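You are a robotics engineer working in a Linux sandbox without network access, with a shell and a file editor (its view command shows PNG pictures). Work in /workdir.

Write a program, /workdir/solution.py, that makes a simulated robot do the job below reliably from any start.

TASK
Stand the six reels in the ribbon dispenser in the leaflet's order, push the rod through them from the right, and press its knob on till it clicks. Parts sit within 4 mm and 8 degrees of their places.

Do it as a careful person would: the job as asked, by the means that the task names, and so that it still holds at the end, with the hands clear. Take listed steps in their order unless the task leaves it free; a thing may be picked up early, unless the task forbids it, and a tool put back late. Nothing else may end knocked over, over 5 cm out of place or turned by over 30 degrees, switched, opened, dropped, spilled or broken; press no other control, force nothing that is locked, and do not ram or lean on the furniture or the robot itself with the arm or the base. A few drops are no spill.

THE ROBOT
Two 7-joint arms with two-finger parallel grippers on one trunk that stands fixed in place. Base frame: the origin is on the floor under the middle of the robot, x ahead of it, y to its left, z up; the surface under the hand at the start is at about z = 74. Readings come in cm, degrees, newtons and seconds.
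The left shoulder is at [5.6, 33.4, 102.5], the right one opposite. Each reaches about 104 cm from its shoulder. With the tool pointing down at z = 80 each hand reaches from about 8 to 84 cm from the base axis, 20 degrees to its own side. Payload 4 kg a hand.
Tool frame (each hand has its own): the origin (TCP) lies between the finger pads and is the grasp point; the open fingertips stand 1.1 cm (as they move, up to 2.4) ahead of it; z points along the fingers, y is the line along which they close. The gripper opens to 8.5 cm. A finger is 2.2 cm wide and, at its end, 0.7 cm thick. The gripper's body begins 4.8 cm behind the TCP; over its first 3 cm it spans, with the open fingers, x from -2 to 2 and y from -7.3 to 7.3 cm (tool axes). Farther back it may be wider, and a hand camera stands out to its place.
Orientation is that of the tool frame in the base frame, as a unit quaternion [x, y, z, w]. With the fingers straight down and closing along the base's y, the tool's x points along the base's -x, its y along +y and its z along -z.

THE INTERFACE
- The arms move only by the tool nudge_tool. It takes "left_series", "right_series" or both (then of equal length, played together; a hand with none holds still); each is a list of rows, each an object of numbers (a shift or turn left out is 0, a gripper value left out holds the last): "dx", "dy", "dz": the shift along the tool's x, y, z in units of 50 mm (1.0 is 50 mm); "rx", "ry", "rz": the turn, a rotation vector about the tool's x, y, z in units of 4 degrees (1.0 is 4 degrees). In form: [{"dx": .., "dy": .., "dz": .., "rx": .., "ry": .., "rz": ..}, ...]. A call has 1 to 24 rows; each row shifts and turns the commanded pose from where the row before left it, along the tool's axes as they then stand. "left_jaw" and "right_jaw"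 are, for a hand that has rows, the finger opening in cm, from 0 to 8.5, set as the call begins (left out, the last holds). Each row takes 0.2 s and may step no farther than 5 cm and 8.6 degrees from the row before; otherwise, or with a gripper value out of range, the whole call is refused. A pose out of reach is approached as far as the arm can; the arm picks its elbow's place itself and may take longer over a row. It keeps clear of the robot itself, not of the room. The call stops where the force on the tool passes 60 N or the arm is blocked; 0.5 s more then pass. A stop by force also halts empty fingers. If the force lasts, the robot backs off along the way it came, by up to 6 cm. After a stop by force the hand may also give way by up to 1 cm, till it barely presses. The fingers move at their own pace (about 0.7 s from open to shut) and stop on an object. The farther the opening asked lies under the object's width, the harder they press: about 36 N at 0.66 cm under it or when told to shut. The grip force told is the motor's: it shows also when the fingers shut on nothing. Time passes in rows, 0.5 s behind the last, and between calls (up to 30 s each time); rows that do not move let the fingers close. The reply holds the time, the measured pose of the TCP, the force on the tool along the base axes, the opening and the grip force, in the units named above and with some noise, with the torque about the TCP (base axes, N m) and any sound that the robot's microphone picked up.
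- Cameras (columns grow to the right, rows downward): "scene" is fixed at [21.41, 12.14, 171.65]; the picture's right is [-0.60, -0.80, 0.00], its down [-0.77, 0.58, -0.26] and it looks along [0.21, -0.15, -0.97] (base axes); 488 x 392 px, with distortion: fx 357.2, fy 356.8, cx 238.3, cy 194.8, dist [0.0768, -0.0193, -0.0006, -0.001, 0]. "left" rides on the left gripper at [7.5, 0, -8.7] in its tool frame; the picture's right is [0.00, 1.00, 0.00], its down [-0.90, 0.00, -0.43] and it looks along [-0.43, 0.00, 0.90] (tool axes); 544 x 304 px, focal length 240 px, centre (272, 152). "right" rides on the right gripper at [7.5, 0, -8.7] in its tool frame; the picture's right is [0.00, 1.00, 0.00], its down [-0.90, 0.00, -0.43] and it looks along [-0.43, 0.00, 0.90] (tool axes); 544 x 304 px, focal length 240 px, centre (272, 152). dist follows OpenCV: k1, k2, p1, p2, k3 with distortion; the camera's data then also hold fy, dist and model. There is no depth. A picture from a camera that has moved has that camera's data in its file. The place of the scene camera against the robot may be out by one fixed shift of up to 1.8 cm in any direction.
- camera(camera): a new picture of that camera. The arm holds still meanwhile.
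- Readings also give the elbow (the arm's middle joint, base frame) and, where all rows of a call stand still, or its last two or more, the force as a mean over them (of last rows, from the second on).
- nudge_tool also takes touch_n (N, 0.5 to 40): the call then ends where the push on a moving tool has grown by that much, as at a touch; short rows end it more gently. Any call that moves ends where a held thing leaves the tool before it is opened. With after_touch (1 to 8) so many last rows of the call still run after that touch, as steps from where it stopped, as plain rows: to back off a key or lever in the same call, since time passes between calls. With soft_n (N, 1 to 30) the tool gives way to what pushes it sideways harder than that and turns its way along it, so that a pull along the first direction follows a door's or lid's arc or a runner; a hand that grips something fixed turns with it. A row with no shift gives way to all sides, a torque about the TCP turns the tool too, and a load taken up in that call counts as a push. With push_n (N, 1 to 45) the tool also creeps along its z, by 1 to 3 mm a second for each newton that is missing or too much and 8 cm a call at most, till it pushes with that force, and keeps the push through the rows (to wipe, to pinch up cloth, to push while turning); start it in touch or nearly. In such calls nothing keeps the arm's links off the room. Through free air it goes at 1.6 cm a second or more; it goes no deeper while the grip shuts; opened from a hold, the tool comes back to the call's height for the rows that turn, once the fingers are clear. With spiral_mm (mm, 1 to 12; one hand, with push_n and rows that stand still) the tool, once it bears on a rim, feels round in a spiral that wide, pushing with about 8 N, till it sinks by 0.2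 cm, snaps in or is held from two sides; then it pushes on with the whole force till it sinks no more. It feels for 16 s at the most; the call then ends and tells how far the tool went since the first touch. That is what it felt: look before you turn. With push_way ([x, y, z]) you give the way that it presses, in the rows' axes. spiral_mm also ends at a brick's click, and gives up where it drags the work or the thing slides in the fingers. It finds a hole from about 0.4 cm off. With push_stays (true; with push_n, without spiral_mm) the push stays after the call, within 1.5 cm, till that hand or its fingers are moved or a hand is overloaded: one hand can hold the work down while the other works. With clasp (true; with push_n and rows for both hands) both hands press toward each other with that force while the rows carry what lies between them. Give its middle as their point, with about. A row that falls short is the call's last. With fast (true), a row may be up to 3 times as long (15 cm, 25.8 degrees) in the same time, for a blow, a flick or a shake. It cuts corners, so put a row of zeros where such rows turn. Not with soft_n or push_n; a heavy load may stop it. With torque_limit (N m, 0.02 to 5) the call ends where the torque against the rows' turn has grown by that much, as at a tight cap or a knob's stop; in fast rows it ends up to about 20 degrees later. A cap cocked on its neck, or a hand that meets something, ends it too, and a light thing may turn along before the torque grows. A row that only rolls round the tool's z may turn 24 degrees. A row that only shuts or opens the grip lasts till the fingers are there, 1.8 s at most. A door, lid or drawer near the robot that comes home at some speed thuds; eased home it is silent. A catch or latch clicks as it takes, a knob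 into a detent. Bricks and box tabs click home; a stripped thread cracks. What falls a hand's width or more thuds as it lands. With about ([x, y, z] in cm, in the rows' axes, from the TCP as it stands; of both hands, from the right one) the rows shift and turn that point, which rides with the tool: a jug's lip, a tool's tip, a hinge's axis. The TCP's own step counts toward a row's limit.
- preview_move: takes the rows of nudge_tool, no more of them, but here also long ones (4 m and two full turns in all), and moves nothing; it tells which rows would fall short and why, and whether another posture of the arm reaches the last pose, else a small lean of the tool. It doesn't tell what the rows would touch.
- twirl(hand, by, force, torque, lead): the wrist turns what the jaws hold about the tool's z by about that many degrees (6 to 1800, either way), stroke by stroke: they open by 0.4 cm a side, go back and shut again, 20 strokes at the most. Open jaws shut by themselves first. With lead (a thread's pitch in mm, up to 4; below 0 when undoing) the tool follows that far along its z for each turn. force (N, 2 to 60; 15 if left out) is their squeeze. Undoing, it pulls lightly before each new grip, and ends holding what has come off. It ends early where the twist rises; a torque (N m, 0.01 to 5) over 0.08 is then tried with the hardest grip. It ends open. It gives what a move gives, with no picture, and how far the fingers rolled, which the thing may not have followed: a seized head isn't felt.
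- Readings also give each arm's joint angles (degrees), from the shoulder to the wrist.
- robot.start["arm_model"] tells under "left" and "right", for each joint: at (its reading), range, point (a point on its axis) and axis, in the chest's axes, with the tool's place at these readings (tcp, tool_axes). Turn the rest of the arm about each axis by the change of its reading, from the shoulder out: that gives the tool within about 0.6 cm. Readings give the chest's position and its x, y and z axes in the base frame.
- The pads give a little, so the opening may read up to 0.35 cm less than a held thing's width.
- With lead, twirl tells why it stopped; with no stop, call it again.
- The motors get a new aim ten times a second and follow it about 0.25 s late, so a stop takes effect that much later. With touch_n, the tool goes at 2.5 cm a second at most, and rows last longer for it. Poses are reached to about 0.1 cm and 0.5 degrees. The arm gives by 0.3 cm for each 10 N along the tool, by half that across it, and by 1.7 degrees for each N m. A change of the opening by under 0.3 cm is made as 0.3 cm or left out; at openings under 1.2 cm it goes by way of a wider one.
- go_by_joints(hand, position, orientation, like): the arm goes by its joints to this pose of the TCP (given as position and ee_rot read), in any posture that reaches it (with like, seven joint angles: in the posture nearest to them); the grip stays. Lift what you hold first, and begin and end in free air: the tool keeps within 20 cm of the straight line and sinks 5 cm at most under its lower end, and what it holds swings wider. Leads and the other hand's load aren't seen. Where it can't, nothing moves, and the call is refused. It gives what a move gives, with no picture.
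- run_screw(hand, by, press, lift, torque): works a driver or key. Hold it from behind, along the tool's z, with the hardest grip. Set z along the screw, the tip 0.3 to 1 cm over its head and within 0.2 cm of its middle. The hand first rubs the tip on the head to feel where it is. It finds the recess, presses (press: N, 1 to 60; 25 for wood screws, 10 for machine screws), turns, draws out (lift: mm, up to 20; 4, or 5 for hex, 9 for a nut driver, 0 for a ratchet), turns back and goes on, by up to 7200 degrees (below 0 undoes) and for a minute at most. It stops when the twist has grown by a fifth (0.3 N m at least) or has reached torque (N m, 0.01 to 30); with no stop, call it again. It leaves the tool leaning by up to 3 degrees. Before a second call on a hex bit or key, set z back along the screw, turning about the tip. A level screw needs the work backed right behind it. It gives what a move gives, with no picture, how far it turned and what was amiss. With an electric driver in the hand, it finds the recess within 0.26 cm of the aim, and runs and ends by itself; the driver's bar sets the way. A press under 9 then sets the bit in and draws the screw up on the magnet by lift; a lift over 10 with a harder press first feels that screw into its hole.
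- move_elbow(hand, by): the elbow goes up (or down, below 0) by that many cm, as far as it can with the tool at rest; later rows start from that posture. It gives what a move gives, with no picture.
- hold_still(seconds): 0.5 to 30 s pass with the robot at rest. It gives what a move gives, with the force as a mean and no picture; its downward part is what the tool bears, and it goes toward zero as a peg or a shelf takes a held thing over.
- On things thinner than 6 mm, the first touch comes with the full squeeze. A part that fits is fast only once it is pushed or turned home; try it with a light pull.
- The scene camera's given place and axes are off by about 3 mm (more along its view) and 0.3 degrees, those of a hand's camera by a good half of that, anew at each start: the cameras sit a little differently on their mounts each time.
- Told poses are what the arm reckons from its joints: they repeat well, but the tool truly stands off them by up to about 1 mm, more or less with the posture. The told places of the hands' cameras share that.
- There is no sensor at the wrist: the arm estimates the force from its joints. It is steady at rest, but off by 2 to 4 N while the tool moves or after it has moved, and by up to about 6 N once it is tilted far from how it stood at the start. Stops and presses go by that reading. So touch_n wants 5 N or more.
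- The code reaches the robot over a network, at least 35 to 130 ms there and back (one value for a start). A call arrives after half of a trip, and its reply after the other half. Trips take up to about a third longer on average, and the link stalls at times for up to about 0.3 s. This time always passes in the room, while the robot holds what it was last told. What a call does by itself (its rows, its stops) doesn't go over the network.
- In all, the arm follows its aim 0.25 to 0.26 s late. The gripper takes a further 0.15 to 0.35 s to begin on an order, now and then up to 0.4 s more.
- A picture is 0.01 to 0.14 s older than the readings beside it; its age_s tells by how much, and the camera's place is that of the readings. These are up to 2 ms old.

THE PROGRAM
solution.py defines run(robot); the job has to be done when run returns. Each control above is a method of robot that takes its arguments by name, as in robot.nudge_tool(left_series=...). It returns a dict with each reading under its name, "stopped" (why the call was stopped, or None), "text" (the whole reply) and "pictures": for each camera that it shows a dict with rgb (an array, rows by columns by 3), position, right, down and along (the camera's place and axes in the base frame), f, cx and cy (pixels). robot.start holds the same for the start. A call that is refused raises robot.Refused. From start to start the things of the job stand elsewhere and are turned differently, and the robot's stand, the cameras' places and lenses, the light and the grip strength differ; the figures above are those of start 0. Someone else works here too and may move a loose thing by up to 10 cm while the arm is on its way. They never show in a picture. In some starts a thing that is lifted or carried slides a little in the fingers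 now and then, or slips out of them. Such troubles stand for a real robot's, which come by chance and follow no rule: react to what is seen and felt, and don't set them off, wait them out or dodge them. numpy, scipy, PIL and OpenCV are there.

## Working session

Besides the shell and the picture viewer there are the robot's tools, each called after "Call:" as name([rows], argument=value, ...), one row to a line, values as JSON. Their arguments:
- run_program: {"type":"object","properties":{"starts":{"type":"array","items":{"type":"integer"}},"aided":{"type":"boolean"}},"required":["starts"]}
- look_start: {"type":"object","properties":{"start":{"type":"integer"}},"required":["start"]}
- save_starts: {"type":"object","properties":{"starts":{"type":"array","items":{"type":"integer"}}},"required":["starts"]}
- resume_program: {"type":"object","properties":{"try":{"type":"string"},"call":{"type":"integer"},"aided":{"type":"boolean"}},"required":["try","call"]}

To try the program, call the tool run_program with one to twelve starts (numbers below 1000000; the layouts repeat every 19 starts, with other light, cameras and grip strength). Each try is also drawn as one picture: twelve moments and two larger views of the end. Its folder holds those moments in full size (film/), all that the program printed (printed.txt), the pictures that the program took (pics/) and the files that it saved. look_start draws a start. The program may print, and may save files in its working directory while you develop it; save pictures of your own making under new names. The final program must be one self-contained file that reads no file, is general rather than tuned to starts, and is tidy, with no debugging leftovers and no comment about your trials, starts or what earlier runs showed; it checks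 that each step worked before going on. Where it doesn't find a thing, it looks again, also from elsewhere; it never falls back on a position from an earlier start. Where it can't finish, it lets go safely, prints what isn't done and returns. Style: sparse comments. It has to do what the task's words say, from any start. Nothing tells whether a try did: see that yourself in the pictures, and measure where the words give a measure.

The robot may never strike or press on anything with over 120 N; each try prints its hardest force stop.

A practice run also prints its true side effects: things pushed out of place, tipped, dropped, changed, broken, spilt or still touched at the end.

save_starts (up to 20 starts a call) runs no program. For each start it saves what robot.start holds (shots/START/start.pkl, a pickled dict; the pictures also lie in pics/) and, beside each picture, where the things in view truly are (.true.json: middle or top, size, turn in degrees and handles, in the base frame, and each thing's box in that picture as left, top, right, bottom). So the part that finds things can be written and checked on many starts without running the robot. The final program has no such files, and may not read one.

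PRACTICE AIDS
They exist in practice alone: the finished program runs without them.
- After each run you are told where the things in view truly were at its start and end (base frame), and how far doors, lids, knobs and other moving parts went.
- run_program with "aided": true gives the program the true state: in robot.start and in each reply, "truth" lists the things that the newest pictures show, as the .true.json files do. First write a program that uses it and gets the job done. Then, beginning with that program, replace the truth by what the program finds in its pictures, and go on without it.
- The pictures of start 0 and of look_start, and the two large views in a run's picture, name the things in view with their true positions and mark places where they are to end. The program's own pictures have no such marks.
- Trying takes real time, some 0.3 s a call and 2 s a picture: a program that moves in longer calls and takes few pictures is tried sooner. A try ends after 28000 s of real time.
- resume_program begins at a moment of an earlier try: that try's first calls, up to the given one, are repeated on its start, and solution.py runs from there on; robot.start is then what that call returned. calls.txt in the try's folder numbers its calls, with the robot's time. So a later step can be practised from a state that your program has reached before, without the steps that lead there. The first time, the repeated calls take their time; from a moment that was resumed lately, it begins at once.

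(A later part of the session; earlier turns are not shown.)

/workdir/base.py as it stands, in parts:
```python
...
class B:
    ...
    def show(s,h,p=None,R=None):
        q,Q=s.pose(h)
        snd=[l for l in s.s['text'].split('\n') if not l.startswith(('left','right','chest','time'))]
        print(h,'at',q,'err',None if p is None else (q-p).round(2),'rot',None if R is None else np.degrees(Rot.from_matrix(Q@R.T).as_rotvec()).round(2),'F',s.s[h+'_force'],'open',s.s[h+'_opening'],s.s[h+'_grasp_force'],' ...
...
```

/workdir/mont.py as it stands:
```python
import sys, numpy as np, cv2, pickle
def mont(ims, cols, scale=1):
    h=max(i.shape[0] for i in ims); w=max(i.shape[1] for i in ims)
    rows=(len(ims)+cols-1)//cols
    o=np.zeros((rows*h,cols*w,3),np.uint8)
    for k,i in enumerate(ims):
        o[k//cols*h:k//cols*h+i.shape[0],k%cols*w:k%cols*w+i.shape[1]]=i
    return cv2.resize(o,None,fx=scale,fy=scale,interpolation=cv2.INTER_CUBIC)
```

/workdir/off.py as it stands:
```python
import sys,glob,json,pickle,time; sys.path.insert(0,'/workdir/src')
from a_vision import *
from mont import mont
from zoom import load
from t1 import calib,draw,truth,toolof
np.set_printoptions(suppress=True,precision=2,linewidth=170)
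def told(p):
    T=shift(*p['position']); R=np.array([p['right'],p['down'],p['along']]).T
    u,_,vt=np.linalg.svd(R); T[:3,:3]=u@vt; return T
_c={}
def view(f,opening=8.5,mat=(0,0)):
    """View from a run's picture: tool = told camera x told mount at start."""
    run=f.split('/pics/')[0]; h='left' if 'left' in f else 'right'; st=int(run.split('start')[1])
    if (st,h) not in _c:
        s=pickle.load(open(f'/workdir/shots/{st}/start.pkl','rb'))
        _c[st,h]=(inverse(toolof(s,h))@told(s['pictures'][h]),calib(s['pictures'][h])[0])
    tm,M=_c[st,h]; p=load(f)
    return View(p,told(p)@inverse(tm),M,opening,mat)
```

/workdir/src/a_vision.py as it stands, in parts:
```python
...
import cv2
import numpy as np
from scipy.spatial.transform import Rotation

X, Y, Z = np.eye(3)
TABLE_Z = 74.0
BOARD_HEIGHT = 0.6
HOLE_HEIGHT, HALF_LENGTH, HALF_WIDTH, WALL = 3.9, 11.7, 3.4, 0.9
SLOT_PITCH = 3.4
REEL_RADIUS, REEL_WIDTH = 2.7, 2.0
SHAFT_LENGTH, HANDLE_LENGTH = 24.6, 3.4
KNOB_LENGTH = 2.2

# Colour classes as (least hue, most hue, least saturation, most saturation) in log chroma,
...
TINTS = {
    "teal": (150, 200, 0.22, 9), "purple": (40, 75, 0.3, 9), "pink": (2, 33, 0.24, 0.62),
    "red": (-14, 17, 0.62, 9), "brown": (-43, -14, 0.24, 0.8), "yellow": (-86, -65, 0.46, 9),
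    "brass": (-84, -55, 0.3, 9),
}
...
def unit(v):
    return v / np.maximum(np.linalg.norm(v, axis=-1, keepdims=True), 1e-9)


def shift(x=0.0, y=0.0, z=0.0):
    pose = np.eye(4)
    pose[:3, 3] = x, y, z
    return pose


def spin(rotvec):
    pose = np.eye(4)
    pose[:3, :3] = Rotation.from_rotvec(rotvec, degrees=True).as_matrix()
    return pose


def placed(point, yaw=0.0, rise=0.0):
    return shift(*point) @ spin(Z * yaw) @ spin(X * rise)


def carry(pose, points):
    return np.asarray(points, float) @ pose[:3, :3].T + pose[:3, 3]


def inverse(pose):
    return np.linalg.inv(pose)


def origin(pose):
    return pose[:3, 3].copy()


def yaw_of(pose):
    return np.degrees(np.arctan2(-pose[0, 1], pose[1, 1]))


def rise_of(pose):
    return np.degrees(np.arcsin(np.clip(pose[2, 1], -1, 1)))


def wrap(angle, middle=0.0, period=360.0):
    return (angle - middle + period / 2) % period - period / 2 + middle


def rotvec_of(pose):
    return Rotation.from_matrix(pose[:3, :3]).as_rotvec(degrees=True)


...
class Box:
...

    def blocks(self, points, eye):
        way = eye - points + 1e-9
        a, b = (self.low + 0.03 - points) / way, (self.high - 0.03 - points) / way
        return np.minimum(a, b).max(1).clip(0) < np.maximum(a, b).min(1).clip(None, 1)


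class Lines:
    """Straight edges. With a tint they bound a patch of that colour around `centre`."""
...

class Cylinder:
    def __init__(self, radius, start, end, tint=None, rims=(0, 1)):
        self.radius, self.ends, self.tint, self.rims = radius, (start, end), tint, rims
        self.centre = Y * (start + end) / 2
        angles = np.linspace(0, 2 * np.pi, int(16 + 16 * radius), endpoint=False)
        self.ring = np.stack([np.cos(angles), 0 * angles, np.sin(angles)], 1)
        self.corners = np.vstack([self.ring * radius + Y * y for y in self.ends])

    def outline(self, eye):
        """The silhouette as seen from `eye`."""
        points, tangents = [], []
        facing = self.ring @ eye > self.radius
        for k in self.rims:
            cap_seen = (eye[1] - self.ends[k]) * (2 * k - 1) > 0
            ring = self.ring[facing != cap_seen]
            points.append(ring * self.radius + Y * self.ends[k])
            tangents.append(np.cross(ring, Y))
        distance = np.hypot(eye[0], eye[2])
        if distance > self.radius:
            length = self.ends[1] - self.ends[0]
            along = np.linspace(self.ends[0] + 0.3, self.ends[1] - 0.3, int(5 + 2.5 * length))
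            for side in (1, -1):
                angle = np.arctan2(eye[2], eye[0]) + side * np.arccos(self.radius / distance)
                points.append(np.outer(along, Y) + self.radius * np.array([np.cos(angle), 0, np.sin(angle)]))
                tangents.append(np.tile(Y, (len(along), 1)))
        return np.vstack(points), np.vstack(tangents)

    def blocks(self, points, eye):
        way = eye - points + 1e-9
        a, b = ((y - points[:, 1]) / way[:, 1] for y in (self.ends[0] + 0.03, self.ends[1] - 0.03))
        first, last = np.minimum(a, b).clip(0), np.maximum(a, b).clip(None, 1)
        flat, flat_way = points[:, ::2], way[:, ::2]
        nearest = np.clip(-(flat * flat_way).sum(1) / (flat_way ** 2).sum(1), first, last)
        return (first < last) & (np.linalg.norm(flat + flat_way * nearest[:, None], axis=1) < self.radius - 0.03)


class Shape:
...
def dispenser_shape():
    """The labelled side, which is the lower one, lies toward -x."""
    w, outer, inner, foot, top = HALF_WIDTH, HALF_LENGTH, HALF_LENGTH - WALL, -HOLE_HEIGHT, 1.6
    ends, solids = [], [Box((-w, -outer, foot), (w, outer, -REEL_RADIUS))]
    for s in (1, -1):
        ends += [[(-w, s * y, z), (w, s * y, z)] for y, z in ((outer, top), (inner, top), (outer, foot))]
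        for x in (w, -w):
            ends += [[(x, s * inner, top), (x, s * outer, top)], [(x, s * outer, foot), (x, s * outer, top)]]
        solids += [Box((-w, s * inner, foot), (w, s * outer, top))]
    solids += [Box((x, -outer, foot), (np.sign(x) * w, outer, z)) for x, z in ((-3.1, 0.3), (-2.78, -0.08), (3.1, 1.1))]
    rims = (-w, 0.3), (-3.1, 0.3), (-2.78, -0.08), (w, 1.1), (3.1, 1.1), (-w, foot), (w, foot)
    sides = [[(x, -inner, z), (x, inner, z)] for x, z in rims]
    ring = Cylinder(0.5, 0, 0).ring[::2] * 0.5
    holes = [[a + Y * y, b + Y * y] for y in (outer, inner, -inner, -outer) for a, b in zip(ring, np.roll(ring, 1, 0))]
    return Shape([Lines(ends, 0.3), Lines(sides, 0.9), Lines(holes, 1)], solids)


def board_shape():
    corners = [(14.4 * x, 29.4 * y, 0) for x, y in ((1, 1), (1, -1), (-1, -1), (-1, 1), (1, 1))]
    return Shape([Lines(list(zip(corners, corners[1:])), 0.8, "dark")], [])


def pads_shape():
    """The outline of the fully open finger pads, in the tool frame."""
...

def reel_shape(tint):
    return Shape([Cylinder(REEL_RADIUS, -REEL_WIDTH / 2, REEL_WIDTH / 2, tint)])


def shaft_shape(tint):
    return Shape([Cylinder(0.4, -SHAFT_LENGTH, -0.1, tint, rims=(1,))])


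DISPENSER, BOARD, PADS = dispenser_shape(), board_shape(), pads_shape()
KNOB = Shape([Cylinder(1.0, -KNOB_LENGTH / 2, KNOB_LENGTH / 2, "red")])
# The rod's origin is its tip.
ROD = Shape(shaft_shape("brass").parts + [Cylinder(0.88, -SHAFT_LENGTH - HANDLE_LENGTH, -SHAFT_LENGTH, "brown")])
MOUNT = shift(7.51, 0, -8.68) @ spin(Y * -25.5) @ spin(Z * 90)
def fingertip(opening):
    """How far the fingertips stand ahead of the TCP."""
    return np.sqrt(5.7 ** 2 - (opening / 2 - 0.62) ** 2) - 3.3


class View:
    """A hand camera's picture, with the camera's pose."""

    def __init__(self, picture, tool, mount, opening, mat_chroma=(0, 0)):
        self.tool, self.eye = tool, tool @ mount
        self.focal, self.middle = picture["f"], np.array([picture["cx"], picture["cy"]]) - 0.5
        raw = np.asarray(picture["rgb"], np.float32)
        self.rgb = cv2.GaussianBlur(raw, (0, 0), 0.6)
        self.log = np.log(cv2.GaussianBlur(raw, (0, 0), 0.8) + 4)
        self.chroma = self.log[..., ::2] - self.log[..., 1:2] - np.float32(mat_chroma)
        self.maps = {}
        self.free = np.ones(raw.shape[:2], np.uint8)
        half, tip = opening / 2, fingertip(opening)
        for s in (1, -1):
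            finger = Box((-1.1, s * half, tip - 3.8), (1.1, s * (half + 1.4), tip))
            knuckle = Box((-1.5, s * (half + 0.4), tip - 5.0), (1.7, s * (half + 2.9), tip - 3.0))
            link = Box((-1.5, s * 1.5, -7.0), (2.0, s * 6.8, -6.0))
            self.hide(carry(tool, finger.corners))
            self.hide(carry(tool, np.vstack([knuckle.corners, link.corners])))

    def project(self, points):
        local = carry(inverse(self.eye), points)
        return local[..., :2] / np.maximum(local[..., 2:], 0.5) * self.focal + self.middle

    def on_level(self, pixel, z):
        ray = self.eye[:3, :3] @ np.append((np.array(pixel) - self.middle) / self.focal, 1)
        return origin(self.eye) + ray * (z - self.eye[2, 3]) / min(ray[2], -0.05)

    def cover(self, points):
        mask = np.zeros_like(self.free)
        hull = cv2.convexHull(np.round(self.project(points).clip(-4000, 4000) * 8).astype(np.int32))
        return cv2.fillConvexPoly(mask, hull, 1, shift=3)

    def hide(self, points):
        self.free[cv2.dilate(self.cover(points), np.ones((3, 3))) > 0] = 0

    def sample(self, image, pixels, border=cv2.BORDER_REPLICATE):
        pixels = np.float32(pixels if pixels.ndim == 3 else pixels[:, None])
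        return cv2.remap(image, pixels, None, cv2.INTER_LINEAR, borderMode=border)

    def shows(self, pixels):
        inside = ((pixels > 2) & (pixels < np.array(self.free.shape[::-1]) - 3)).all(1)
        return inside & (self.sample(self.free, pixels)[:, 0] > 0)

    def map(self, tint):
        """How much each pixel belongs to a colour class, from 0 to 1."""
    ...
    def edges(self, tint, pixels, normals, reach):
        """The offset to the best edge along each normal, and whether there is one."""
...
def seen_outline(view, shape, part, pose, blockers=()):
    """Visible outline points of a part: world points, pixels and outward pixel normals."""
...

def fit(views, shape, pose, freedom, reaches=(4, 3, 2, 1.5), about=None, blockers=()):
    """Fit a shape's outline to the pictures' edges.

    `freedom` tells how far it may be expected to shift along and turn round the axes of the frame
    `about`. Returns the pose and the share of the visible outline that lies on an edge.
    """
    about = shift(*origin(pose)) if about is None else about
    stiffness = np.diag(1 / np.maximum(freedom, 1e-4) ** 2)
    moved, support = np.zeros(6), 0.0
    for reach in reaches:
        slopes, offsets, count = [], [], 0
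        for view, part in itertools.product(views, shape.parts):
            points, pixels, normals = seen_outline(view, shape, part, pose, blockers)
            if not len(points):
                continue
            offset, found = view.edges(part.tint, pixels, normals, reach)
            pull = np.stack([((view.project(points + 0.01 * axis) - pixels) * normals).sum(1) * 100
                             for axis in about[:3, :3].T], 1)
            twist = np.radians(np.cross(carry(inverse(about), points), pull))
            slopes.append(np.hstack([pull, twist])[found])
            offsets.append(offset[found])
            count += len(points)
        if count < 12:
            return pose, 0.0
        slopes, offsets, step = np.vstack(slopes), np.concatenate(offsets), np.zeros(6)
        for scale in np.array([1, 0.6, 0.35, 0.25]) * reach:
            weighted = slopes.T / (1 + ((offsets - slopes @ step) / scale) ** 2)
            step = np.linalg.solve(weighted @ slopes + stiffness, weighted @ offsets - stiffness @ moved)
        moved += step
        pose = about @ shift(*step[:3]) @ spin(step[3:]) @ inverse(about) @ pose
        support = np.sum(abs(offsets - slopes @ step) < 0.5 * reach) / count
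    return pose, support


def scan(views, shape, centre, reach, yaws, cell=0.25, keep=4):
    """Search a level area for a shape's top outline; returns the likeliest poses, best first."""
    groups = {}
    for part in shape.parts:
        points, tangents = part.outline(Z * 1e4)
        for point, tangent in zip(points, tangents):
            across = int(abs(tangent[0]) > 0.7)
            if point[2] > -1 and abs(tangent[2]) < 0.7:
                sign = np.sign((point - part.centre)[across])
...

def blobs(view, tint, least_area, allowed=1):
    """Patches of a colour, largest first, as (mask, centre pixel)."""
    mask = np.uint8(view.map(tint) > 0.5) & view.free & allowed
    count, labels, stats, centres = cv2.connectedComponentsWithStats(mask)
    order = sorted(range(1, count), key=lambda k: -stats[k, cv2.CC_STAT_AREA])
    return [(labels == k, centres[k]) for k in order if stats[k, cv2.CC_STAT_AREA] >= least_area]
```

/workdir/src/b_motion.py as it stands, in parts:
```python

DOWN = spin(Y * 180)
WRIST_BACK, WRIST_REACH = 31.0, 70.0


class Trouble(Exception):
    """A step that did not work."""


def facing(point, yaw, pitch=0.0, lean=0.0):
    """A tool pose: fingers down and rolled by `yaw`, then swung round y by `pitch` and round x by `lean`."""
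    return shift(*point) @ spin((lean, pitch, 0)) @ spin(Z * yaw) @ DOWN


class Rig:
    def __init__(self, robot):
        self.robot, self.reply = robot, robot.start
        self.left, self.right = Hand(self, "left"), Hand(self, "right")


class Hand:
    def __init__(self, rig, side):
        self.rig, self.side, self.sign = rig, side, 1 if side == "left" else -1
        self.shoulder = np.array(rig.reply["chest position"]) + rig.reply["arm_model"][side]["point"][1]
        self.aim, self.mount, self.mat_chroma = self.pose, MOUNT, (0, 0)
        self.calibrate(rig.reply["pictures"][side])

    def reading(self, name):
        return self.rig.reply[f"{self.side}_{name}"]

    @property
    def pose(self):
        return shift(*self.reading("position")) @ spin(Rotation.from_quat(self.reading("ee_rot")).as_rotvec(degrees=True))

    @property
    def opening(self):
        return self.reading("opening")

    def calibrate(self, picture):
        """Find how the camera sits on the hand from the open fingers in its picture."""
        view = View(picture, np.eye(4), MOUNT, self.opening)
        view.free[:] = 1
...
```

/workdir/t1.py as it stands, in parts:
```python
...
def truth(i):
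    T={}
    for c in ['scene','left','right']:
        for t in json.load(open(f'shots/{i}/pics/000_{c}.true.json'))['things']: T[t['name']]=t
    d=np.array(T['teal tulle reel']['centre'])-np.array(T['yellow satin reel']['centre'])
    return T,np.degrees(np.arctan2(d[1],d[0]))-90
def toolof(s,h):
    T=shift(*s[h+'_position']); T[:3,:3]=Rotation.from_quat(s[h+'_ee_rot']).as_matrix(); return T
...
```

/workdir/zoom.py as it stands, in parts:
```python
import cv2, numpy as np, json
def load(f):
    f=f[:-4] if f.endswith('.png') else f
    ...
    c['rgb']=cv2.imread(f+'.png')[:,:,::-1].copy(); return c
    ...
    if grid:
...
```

```bash
cd /workdir && cat runs/010_start0/printed.txt | cut -c1-260
```

```text
push left [55.37  7.42 80.09] [270.486  -0.077   0.892] F [0.4, 12.9, 0.4] T [-0.1, -0.02, 0.17] open 1.96 35.4 []
    right [ 55.34 -20.04  79.39] [-0.8, -8.4, 1.9]
   truth ribbon dispenser [55.4, -5.9, 77.3] -90.0 0
   truth dispenser rod [55.4, -7.2, 78.5] 179.0 90
   truth rod knob [55.4, 6.9, 78.4] 157.0 92
push left [55.41  7.29 80.09] [270.648   0.006   0.972] F [0.0, 15.3, 1.3] T [-0.2, -0.14, 0.12] open 1.96 35.6 []
    right [ 55.35 -20.16  79.42] [-0.7, -9.0, 1.2]
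push left [55.43  7.15 80.06] [270.486   0.086   1.215] F [-0.3, 16.2, 0.5] T [-0.14, -0.04, 0.06] open 1.96 35.9 ['heard: snap']
    right [ 55.34 -20.21  79.41] [-0.8, -10.4, 1.3]
push left [55.48  7.03 80.05] [270.486   0.006   1.297] F [-0.1, 17.9, 1.1] T [-0.09, 0.01, 0.03] open 1.96 35.9 []
    right [ 55.39 -20.32  79.42] [-1.4, -12.8, 0.9]
   truth ribbon dispenser [55.4, -6.3, 77.3] -90.0 0
   truth dispenser rod [55.5, -7.5, 78.5] 179.0 90
   truth rod knob [55.5, 6.6, 78.4] 166.0 91
push left [55.5   6.93 80.06] [270.486   0.087   1.377] F [0.8, 19.6, 1.6] T [-0.16, 0.04, 0.02] open 1.96 35.9 []
    right [ 55.43 -20.48  79.41] [-1.8, -14.7, 1.0]
push left [55.53  6.76 80.05] [270.486   0.006   1.459] F [0.9, 20.8, 2.1] T [-0.06, 0.11, -0.02] open 1.96 35.9 []
    right [ 55.41 -20.57  79.41] [-1.8, -14.9, 0.6]
push left [55.56  6.67 80.06] [270.648   0.009   1.621] F [0.5, 22.6, 2.5] T [-0.02, 0.01, -0.05] open 1.96 35.5 []
    right [ 55.44 -20.65  79.4 ] [-1.0, -15.4, 0.6]
   truth ribbon dispenser [55.5, -6.6, 77.3] -90.0 0
   truth dispenser rod [55.5, -7.8, 78.5] 179.0 90
   truth rod knob [55.6, 6.2, 78.4] 176.0 90
push left [55.54  6.55 80.08] [270.648   0.091   1.701] F [0.4, 23.5, 2.3] T [0.12, -0.05, -0.11] open 2.0 35.6 []
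    right [ 55.44 -20.79  79.41] [-0.4, -15.8, 1.1]
push left [55.59  6.37 80.07] [270.81    0.093   1.701] F [1.2, 24.7, 2.2] T [0.17, 0.09, -0.08] open 2.0 35.9 []
    right [ 55.47 -20.92  79.37] [-1.8, -16.8, 1.0]
push left [55.61  6.33 80.07] [270.972   0.177   1.781] F [0.8, 26.1, 2.8] T [0.19, 0.14, -0.11] open 2.0 35.5 []
    right [ 55.47 -21.01  79.41] [-2.0, -17.6, 1.0]
   truth ribbon dispenser [55.5, -6.9, 77.3] -90.0 0
   truth dispenser rod [55.6, -8.1, 78.5] 179.0 90
   truth rod knob [55.7, 5.9, 78.4] 177.0 90
push left [55.62  6.08 80.07] [270.972   0.097   1.863] F [1.5, 26.6, 0.9] T [0.13, 0.02, -0.07] open 2.0 35.7 []
    right [ 55.5  -21.21  79.4 ] [-1.7, -21.2, 1.1]
push left [55.68  5.99 80.06] [270.972   0.18    2.105] F [0.6, 28.4, 1.9] T [0.16, 0.02, -0.08] open 2.0 35.4 []
    right [ 55.51 -21.27  79.37] [-1.9, -21.9, 1.1]
push left [55.68  5.76 80.04] [270.972   0.18    2.105] F [1.2, 29.9, 2.5] T [0.05, 0.15, -0.11] open 2.0 35.7 []
    right [ 55.54 -21.36  79.38] [-1.9, -22.2, 1.0]
   truth ribbon dispenser [55.6, -7.3, 77.3] -90.0 0
   truth dispenser rod [55.6, -8.5, 78.5] 179.0 90
   truth rod knob [55.7, 5.5, 78.4] 178.0 90
push left [55.66  5.65 80.05] [270.81    0.259   2.186] F [0.8, 31.1, 2.8] T [0.11, 0.17, -0.14] open 2.0 35.8 []
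    right [ 55.55 -21.37  79.38] [-1.9, -22.3, 1.0]
   truth ribbon dispenser [55.6, -7.3, 77.3] -90.0 0
   truth dispenser rod [55.7, -8.5, 78.5] 179.0 90
   truth rod knob [55.7, 5.5, 78.4] 178.0 90
pull left [55.65  5.65 80.04] [270.81    0.014   1.945] F [2.6, 27.1, 1.6] T [0.16, 0.14, -0.09] open 2.0 36.0 []
    right [ 55.55 -21.37  79.38] [-2.0, -22.3, 1.1]
pull left [55.62  5.66 80.04] [270.81    0.014   1.945] F [2.4, 24.6, 0.9] T [0.15, 0.16, -0.05] open 2.0 36.4 []
    right [ 55.55 -21.37  79.39] [-1.9, -22.3, 1.3]
pull left [55.59  5.75 80.03] [270.648   0.01    1.783] F [1.9, 22.2, 0.3] T [0.33, 0.09, -0.03] open 1.96 35.5 []
    right [ 55.5  -21.25  79.37] [-2.5, -21.8, 1.0]
pull left [55.54  5.77 80.03] [270.648   0.008   1.459] F [2.1, 18.3, -0.7] T [0.31, 0.09, -0.01] open 1.96 35.8 []
    right [ 55.5  -21.23  79.37] [-2.6, -21.5, 1.1]
pull left [55.5   5.91 80.05] [270.648   0.008   1.459] F [2.5, 17.3, -0.6] T [0.25, 0.22, 0.05] open 1.96 35.5 []
    right [ 55.52 -21.1   79.41] [-1.6, -20.1, 1.4]
pull left [55.49  6.   80.07] [270.648   0.007   1.297] F [1.7, 16.0, -0.9] T [0.25, 0.16, 0.07] open 1.96 35.2 []
    right [ 55.49 -21.    79.4 ] [-2.3, -18.6, 1.7]
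pull left [55.49  6.12 80.03] [270.486  -0.076   1.216] F [2.3, 15.0, -0.7] T [0.13, 0.1, 0.07] open 1.96 35.7 []
    right [ 55.45 -20.9   79.41] [-2.8, -17.6, 1.1]
pull left [55.47  6.22 80.01] [270.486  -0.157   1.135] F [2.9, 13.9, -0.2] T [0.03, 0.19, 0.14] open 1.96 35.5 []
    right [ 55.45 -20.78  79.39] [-2.5, -17.2, 1.5]
pull left [55.45  6.32 80.04] [270.486  -0.077   1.054] F [2.6, 11.9, -0.8] T [0.03, 0.15, 0.07] open 1.96 35.6 []
    right [ 55.44 -20.67  79.39] [-2.1, -16.1, 1.3]
pull left [55.43  6.47 80.05] [270.324   0.002   0.81 ] F [2.1, 8.9, 0.1] T [0.09, 0.1, 0.1] open 1.96 35.4 []
    right [ 55.41 -20.55  79.39] [-2.7, -13.6, 1.1]
pull left [55.35  6.61 80.09] [270.405   0.002   0.648] F [1.7, 7.7, -0.3] T [0.07, -0.05, 0.11] open 1.96 36.1 []
    right [ 55.39 -20.38  79.39] [-1.2, -11.7, 1.1]
pull left [55.31  6.75 80.12] [270.405  -0.079   0.567] F [1.4, 6.0, -0.5] T [0.12, -0.07, 0.1] open 1.96 36.0 []
    right [ 55.37 -20.28  79.42] [-0.9, -10.4, 0.7]
pull left [55.31  6.83 80.15] [270.324   0.001   0.486] F [1.5, 4.6, -0.7] T [0.11, -0.09, 0.12] open 1.96 36.4 []
    right [ 55.37 -20.19  79.42] [-0.7, -9.1, 1.8]
pull left [55.31  6.95 80.12] [270.162  -0.08    0.405] F [1.2, 3.1, -0.8] T [0.01, -0.11, 0.15] open 1.96 35.7 []
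    right [ 55.35 -20.06  79.42] [-0.3, -7.9, 2.2]
pull left [55.29  7.08 80.16] [270.162  -0.081   0.243] F [1.3, 1.6, -0.2] T [0.0, -0.04, 0.13] open 1.96 35.5 []
    right [ 55.33 -19.94  79.43] [-0.3, -6.5, 1.5]
pull left [55.32  7.23 80.18] [270.162  -0.081   0.081] F [0.1, -1.1, -0.5] T [-0.08, -0.11, 0.08] open 1.96 35.9 []
    right [ 55.31 -19.8   79.42] [-0.4, -4.0, 0.4]
pull left [55.25  7.45 80.17] [270.162  -0.081   0.081] F [-0.2, -2.3, -0.8] T [-0.05, -0.14, 0.07] open 1.96 35.8 []
    right [ 55.29 -19.58  79.39] [-0.3, 0.2, 0.1]
pull left [55.23  7.49 80.17] [270.162  -0.081  -0.081] F [0.4, -5.2, -1.6] T [-0.17, -0.13, 0.1] open 1.96 36.2 []
    right [ 55.28 -19.54  79.38] [-0.5, 1.1, 0.4]
   truth ribbon dispenser [55.4, -5.6, 77.3] -90.0 0
   truth dispenser rod [55.3, -6.7, 78.6] -180.0 90
   truth rod knob [55.3, 7.3, 78.6] 179.0 90
   truth ribbon dispenser [55.4, -5.6, 77.3] -90.0 0
   truth dispenser rod [55.3, -6.8, 78.4] -180.0 90
   truth rod knob [55.3, 7.2, 78.4] 180.0 90
```

```bash
cd /workdir && python3 -c "
import cv2,glob
from mont import mont
from zoom import zoom
fs=sorted(glob.glob('runs/002_start1/pics/*.png'))
fs=[f for f in fs if 'scene' not in f and '/000' not in f]
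def L(f):
    im=cv2.imread(f); cv2.putText(im,f.split('/')[-1][:-4],(5,15),0,.5,(0,255,255)); return im
cv2.imwrite('pics/m1.png',mont([L(f) for f in fs[:9]],3))
"
```

```text
(no output)
```

View /workdir/pics/m1.png

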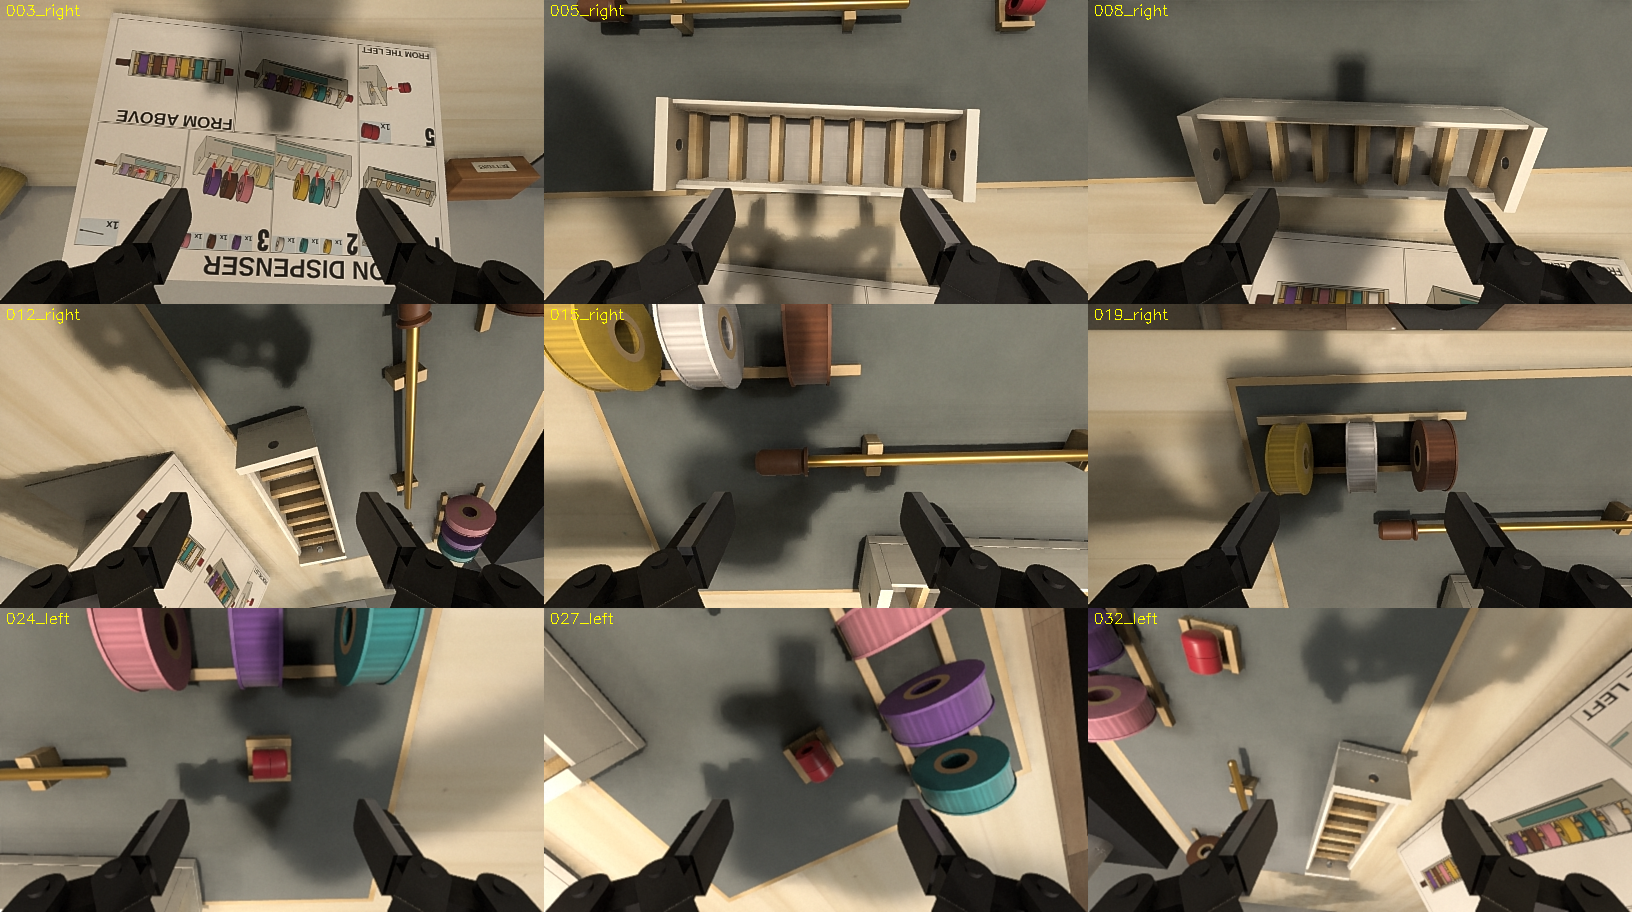

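```bash
cd /workdir && cat > t3.py <<'EOF'
from off import *
COL=dict(teal=(200,200,0),purple=(255,0,130),pink=(200,150,255),red=(0,0,255),brown=(30,70,140),yellow=(0,255,255),brass=(0,140,0),white=(255,255,255))
def matchroma(v,b):
    m=v.cover(carry(b,[(13*x,28*y,0) for x in(1,-1) for y in (1,-1)]))&v.free
    c=v.chroma[m>0]; l=v.log[m>0].mean(1); k=l<np.percentile(l,55); return np.median(c[k],0)
def paint(v):
    o=np.zeros(v.rgb.shape)
    for t in ('white','brass','teal','purple','pink','red','brown','yellow'):
        m=v.map(t)[...,None]; o=o*(1-m)+m*np.array(COL[t])
    return o.astype(np.uint8)
if __name__=='__main__':
  ims=[]
  for i in map(int,sys.argv[1:]):
    s=pickle.load(open(f'shots/{i}/start.pkl','rb')); T,a=truth(i); h='right'
    v=View(s['pictures'][h],toolof(s,h),MOUNT,8.53)
    b=placed(np.r_[T['reel project board']['centre'][:2],74.6],a); c=matchroma(v,b); print(i,c)
    v=View(s['pictures'][h],toolof(s,h),MOUNT,8.53,c)
    ims+=[s['pictures'][h]['rgb'][:200,:,::-1],paint(v)[:200]]
  cv2.imwrite('pics/m1.png',mont(ims,2,1.4))
EOF
python3 t3.py 1 4 10 21 26 33
```

```text
1 [ 0.01 -0.13]
4 [-0.03 -0.03]
10 [ 0.01 -0.11]
21 [ 0.04 -0.06]
26 [-0.01 -0.04]
33 [ 0.01 -0.09]
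```

View /workdir/pics/m1.png

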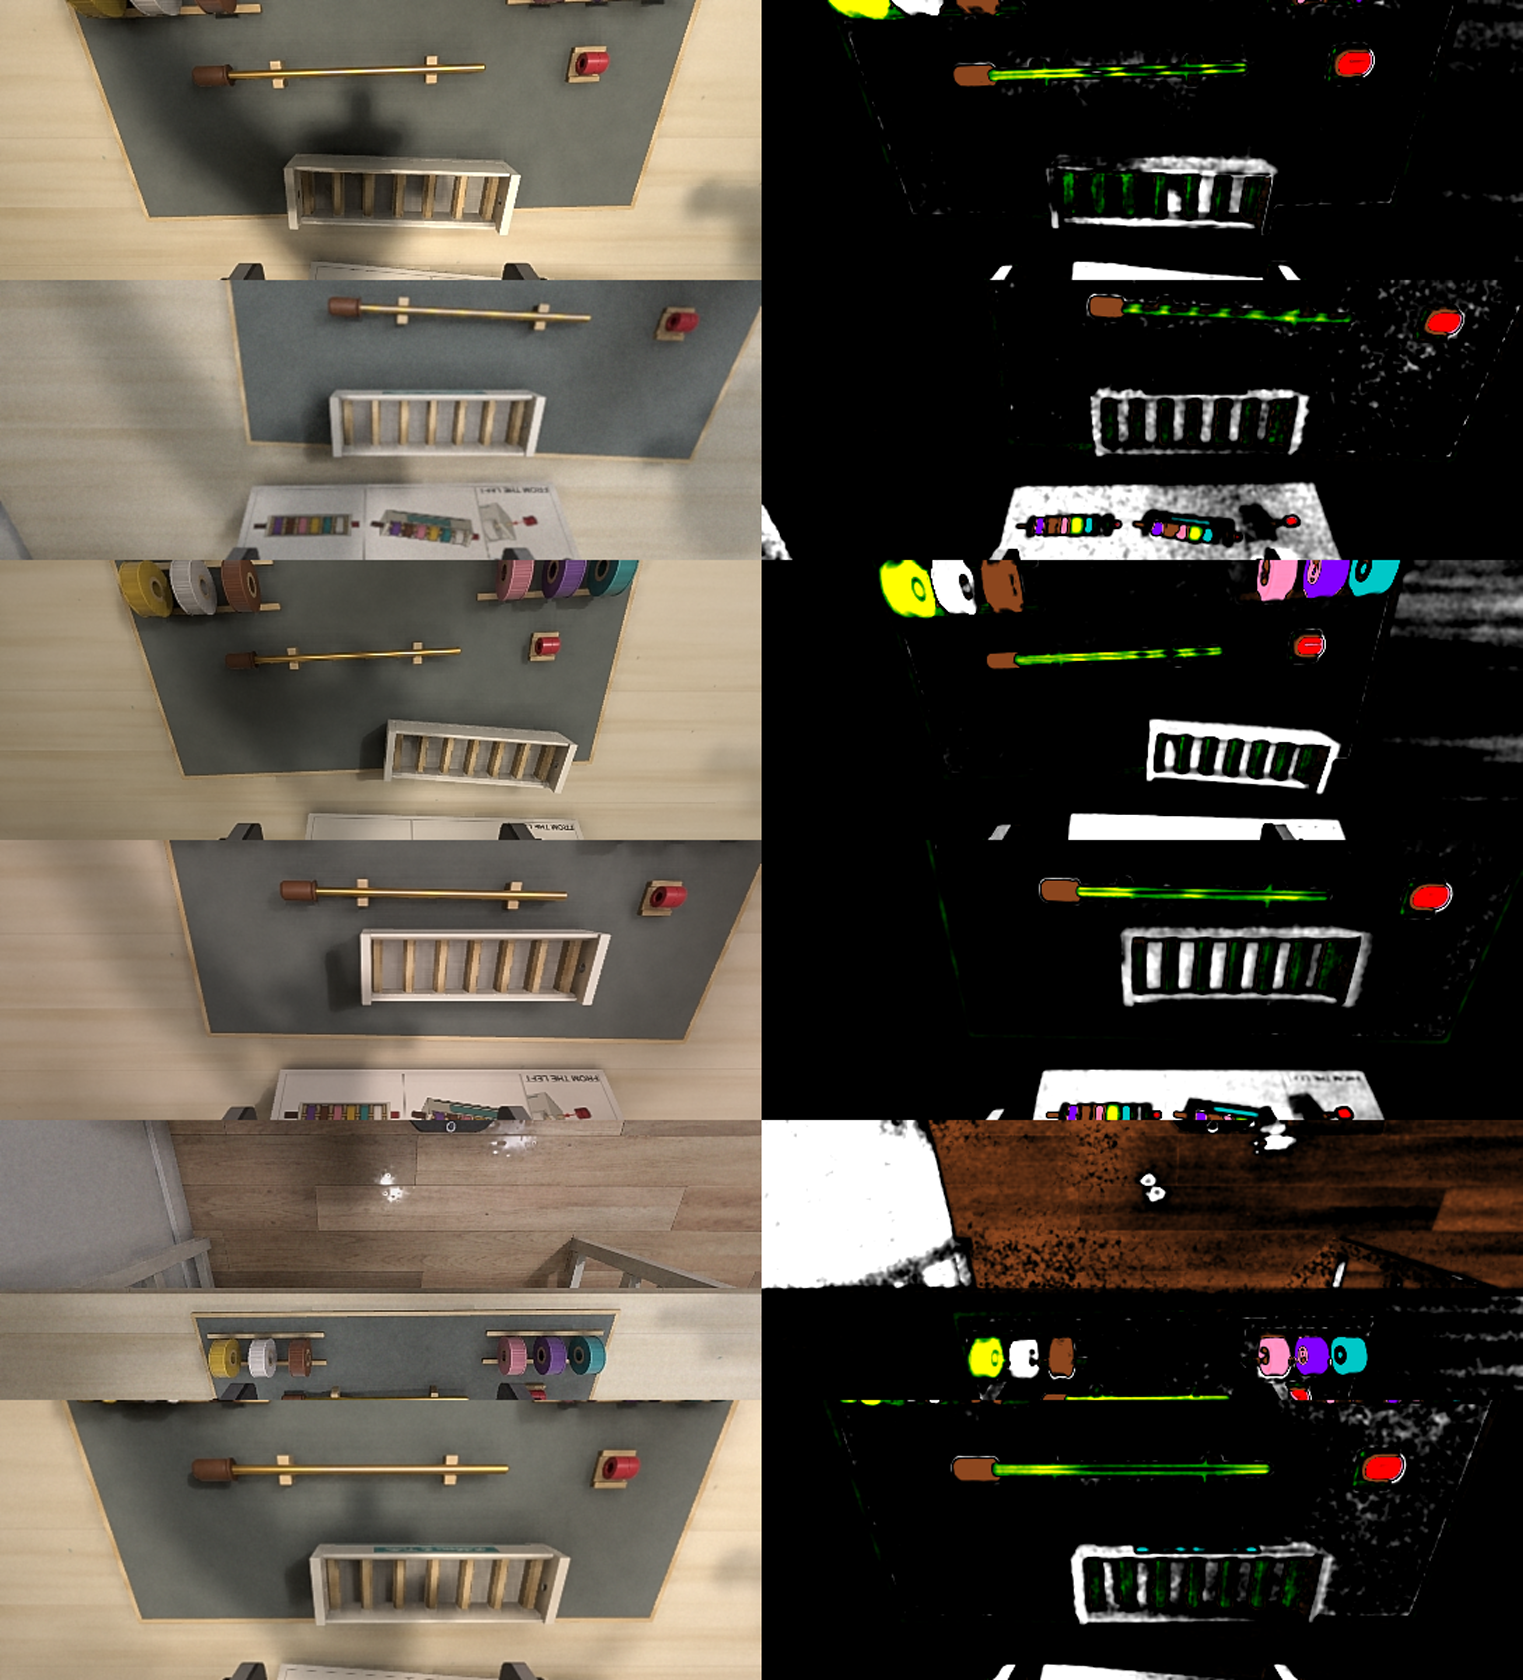

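```bash
cd /workdir && python3 - <<'EOF'
s=open('src/a_vision.py').read()

a=s.index('class Cylinder'); b=s.index('    def blocks(self, points, eye):\n        way = eye - points + 1e-9\n        a, b = ((y')
s=s[:a]+'''class Cylinder:
    def __init__(self, radius, start, end, tint=None, bevel=0.05, rims=(0, 1)):
        self.radius, self.ends, self.tint, self.bevel, self.rims = radius, (start, end), tint, bevel, rims
        self.centre = Y * (start + end) / 2
        angles = np.linspace(0, 2 * np.pi, int(16 + 16 * radius), endpoint=False)
        self.ring = np.stack([np.cos(angles), 0 * angles, np.sin(angles)], 1)
        self.corners = np.vstack([self.ring * radius + Y * y for y in self.ends])

    def outline(self, eye):
        """The silhouette as seen from `eye`."""
        radius, ends = self.radius - self.bevel, (self.ends[0] + self.bevel, self.ends[1] - self.bevel)
        points, tangents = [], []
        for k in self.rims:
            cap_seen = (eye[1] - ends[k]) * (2 * k - 1) > 0
            ring = self.ring[(self.ring @ eye > radius) != cap_seen]
            points.append(ring * radius + Y * ends[k])
            tangents.append(np.cross(ring, Y))
        distance = np.hypot(eye[0], eye[2])
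        if distance > radius:
            along = np.linspace(ends[0] + 0.2, ends[1] - 0.2, int(5 + 2.5 * (ends[1] - ends[0])))
            for side in (1, -1):
                angle = np.arctan2(eye[2], eye[0]) + side * np.arccos(radius / distance)
                points.append(np.outer(along, Y) + radius * np.array([np.cos(angle), 0, np.sin(angle)]))
                tangents.append(np.tile(Y, (len(along), 1)))
        points, tangents = np.vstack(points), np.vstack(tangents)
        outward = unit(np.cross(tangents, eye - points))
        outward *= np.sign((outward * (points - self.centre)).sum(1, keepdims=True))
        return points + self.bevel * outward, tangents

'''+s[b:]
s=s.replace("Shape([Lines(ends, 0.3), Lines(sides, 0.9), Lines(holes, 1)], solids)","Shape([Lines(ends + holes, 0.3), Lines(sides, 0.9)], solids)")
s=s.replace("    holes = [[a + Y * y, b + Y * y] for y in (outer, inner, -inner, -outer)","    holes = [[a + Y * y, b + Y * y] for y in (outer, -outer)")
a=s.index('def reel_shape'); b=s.index('MOUNT =')
s=s[:a]+'''def reel_shape(tint):
    return Shape([Cylinder(REEL_RADIUS, -REEL_WIDTH / 2, REEL_WIDTH / 2, tint)])


DISPENSER, BOARD, PADS = dispenser_shape(), board_shape(), pads_shape()
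SHAPES = {tint: reel_shape(tint) for tint in REEL_TINTS}
SHAPES["knob"] = Shape([Cylinder(KNOB_RADIUS, -KNOB_LENGTH / 2, KNOB_LENGTH / 2, "red", bevel=0.25)])
# The rod's origin is its tip.
SHAFT = Shape([Cylinder(SHAFT_RADIUS, -SHAFT_LENGTH, 0, "brass", bevel=0.15, rims=(1,))])
HANDLE = Shape([Cylinder(HANDLE_RADIUS, -SHAFT_LENGTH - HANDLE_LENGTH, -SHAFT_LENGTH, "brown", bevel=0.2)])
SHAPES["rod"] = Shape(SHAFT.parts + HANDLE.parts)
'''+s[b:]
s=s.replace('''SHAFT_LENGTH, HANDLE_LENGTH = 24.6, 3.4
KNOB_LENGTH = 2.2
''','''SHAFT_RADIUS, SHAFT_LENGTH, HANDLE_RADIUS, HANDLE_LENGTH = 0.4, 24.6, 0.88, 3.4
KNOB_RADIUS, KNOB_LENGTH = 1.0, 2.2
REEL_TINTS = ("white", "brown", "pink", "purple", "teal", "yellow")
''')
a=s.index('def fit('); b=s.index('def scan(')
s=s[:a]+'''def fit(views, shape, pose, freedom, reaches=(4, 3, 2, 1.5), about=None, blockers=()):
    """Fit a shape's outline to the pictures' edges.

    `freedom` tells how far it may be expected to shift along and turn round the axes of the frame
    `about`. Returns the pose and, for the worst part, the share of its outline that lies on an edge.
    """
    about = pose if about is None else about
    # The seventh unknown is how much colour patches are swollen by blur.
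    stiffness = np.diag(1 / np.maximum([*freedom, 1.0], 1e-4) ** 2)
    moved = np.zeros(7)
    for reach in reaches:
        rows = []
        for view, (index, part) in itertools.product(views, enumerate(shape.parts)):
            points, pixels, normals = seen_outline(view, shape, part, pose, blockers)
            if len(points):
                pull = np.stack([((view.project(points + 0.01 * axis) - pixels) * normals).sum(1) * 100
                                 for axis in about[:3, :3].T], 1)
                twist = np.radians(np.cross(carry(inverse(about), points), pull))
                constants = np.tile((part.tint in (*TINTS, "white"), index), (len(points), 1))
                rows.append(np.column_stack([pull, twist, constants, *view.edges(part.tint, pixels, normals, reach)]))
        if sum(map(len, rows)) < 12:
            return pose, 0.0
        rows, step = np.vstack(rows), np.zeros(7)
        slopes, (indices, offsets, found) = rows[:, :7], rows[:, 7:].T
        for scale in np.array([1, 0.6, 0.35, 0.25]) * reach:
            weighted = slopes.T * found / (1 + ((offsets - slopes @ step) / scale) ** 2)
            step = np.linalg.solve(weighted @ slopes + stiffness, weighted @ offsets - stiffness @ moved)
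        moved[:6] += step[:6]
        pose = about @ shift(*step[:3]) @ spin(step[3:6]) @ inverse(about) @ pose
    hits = found * (abs(offsets - slopes @ step) < 0.5 * reach)
    return pose, min(hits[indices == k].sum() / ((indices == k).sum() + 3) for k in range(len(shape.parts)))


'''+s[b:]
a=s.index('def blobs(')
s=s[:a]+'''def patches(view, tint, least_area, most=5):
    """The largest patches of a colour, as (convex mask, centre pixel)."""
    mask = cv2.morphologyEx(np.uint8(view.map(tint) > 0.5) & view.free, cv2.MORPH_OPEN, np.ones((2, 2)))
    outlines = cv2.findContours(mask, cv2.RETR_EXTERNAL, cv2.CHAIN_APPROX_SIMPLE)[0]
    found = []
    for outline in sorted(outlines, key=cv2.contourArea, reverse=True)[:most]:
        if cv2.contourArea(outline) >= least_area:
            patch = cv2.fillConvexPoly(np.zeros_like(mask), cv2.convexHull(outline), 1)
            found.append((patch, np.argwhere(patch).mean(0)[::-1]))
    return found


def overlap(view, body, pose, patch):
    cover = view.cover(carry(pose, body.corners))
    return np.count_nonzero(cover & patch) / max(1, np.count_nonzero(cover & view.free | patch))


def ground(board, point):
    """The height of the board or the table under a point."""
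    return board[2, 3] - BOARD_HEIGHT * np.any(abs(carry(inverse(board), point)[:2]) > BOARD_HALF)


def near_board(board, point):
    return np.all(abs(carry(inverse(board), point)[:2]) < np.add(BOARD_HALF, 13))


def find_board(views, centre):
    poses = scan(views, BOARD, centre, 30, np.arange(-20, 21, 2), cell=0.4, keep=3)
    return max((fit(views, BOARD, pose, [1, 1, 0.5, 0, 0, 2]) for pose in poses), key=lambda found: found[1])


def follow_dispenser(views, pose, blockers=()):
    """The dispenser's pose, given that it is still within a centimetre of `pose`."""
    starts = [pose @ shift(x, y) for x in (0, -0.4, 0.4) for y in (0, -0.5, 0.5)]
    fits = (fit(views, DISPENSER, start, [0.3, 0.3, 0.01, 0, 0, 1.5], (3, 2, 1.5, 1.2), blockers=blockers)
            for start in starts)
    return max(fits, key=lambda found: found[1])


def find_dispenser(views, centre, reach, yaws, contents=()):
    """`contents` are the shapes that stand in it, with their poses in its frame."""
    starts = [pose @ shift(x) @ spin(Z * flip) for pose in scan(views, DISPENSER, centre, reach, yaws, keep=3)
              for x in (-0.8, -0.4, 0, 0.4, 0.8) for flip in (0, 180)]
    fits = (fit(views, DISPENSER, start, [0.3, 0.3, 0.01, 0, 0, 1.5], (3, 2, 1.5, 1.2),
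                blockers=[(shape, start @ pose) for shape, pose in contents]) for start in starts)
    return max(fits, key=lambda found: found[1])


def find_round(view, shape, board, raised=0.0):
    """A reel or the knob, on its rim or on a face; `raised` is how high its holder may keep it."""
    body = shape.parts[0]
    rests = [(body.radius + lift, yaw, 0) for lift in {0, raised} for yaw in range(-90, 90, 15)]
    rests.append((body.ends[1], 0, 90))
    guesses = []
    for patch, centre in patches(view, body.tint, 30):
        point = view.on_level(centre, board[2, 3] + body.radius)
        if near_board(board, point):
            for height, yaw, rise in rests:
                pose = placed(view.on_level(centre, ground(board, point) + height), yaw_of(board) + yaw, rise)
                guesses.append((overlap(view, body, pose, patch), pose, patch))
    best = None, 0.0
    for _, pose, patch in sorted(guesses, key=lambda guess: -guess[0])[:4]:
        freedom = [0.6, 0.6, 0.01, 0, 0, 8 * (rise_of(pose) < 45)]
        pose, support = fit([view], shape, pose, freedom, (6, 4, 3, 2), placed(origin(pose), yaw_of(board)))
        score = overlap(view, body, pose, patch)
        if support > 0.4 and score > max(0.6, best[1]):
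            best = pose, score
    return best[0]


def find_rod(view, board):
    best = None, 0.3
    yaws, along = np.radians(np.arange(360)), np.arange(3, SHAFT_LENGTH, 0.3)
    for (patch, centre), height in itertools.product(patches(view, "brown", 30), (1.0, 2.0)):
        point = view.on_level(centre, board[2, 3] + height)
        if not near_board(board, point):
            continue
        rays = point + np.stack([-np.sin(yaws), np.cos(yaws), 0 * yaws], 1)[:, None] * along[:, None]
        yaw = view.sample(view.map("brass"), view.project(rays), cv2.BORDER_CONSTANT).sum(1).argmax()
        pose = placed(point, yaw) @ shift(0, SHAFT_LENGTH + HANDLE_LENGTH / 2)
        pose, support = fit([view], SHAPES["rod"], pose, [0.5, 0.5, 0.2, 0.5, 0, 2], about=placed(point, yaw))
        if support > best[1] and overlap(view, HANDLE.parts[0], pose, patch) > 0.5:
            best = pose, support
    return best[0]


def read_order(view, level):
    """The reels' colours, from the knob's end on, in the leaflet's picture of the finished dispenser."""
    maps = np.dstack([view.map(tint) for tint in REEL_TINTS[1:]])
    maps = np.dstack([(1 - maps.max(2)) * (view.log.mean(2) > np.median(view.log) - 0.5), maps])
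    places = (2.5 - np.arange(6)) * SLOT_PITCH
    best = None, 0.5
    for (_, knob), (_, handle) in itertools.product(patches(view, "red", 4, 10), patches(view, "brown", 4, 20)):
        knob, handle = view.on_level(knob, level), view.on_level(handle, level)
        if not 8 < np.linalg.norm(knob - handle) < 20:
            continue
        line = knob + np.outer((KNOB_SEAT - places) / (KNOB_SEAT + HALF_LENGTH + HANDLE_LENGTH / 2), handle - knob)
        across = np.cross(handle - knob, Z) * 0.04
        pixels = view.project(line[:, None] + np.outer((-1, 0, 1), across))
        shares = np.column_stack([view.sample(np.float32(tint), pixels).mean(1) for tint in maps.transpose(2, 0, 1)])
        slots, tints = linear_sum_assignment(shares, maximize=True)
        if shares[slots, tints].min() > best[1] and view.shows(pixels[:, 1]).all():
            best = [REEL_TINTS[k] for k in tints], shares[slots, tints].min()
    return best[0]
'''
s=s.replace("import numpy as np\n","import numpy as np\nfrom scipy.optimize import linear_sum_assignment\n")
s=s.replace("BOARD_HEIGHT = 0.6\n","BOARD_HEIGHT, BOARD_HALF = 0.6, (15.0, 30.0)\n")
s=s.replace("KNOB_RADIUS, KNOB_LENGTH = 1.0, 2.2\n","KNOB_RADIUS, KNOB_LENGTH = 1.0, 2.2\nKNOB_SEAT = SHAFT_LENGTH - HALF_LENGTH\n")
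s=s.replace('''    def __init__(self, picture, tool, mount, opening, mat_chroma=(0, 0)):''','''    def __init__(self, picture, tool, mount, opening):''')
s=s.replace(" - np.float32(mat_chroma)\n","\n")
s=s.replace('''    def project(self, points):''','''    def balance(self, board, fallback):
        """Take colours against the board's mat; returns the mat's own, or `fallback` if little of it shows."""
        inner = self.cover(carry(board, np.array([(1, 1, 0), (1, -1, 0), (-1, -1, 0), (-1, 1, 0)]) * (13, 28, 0)))
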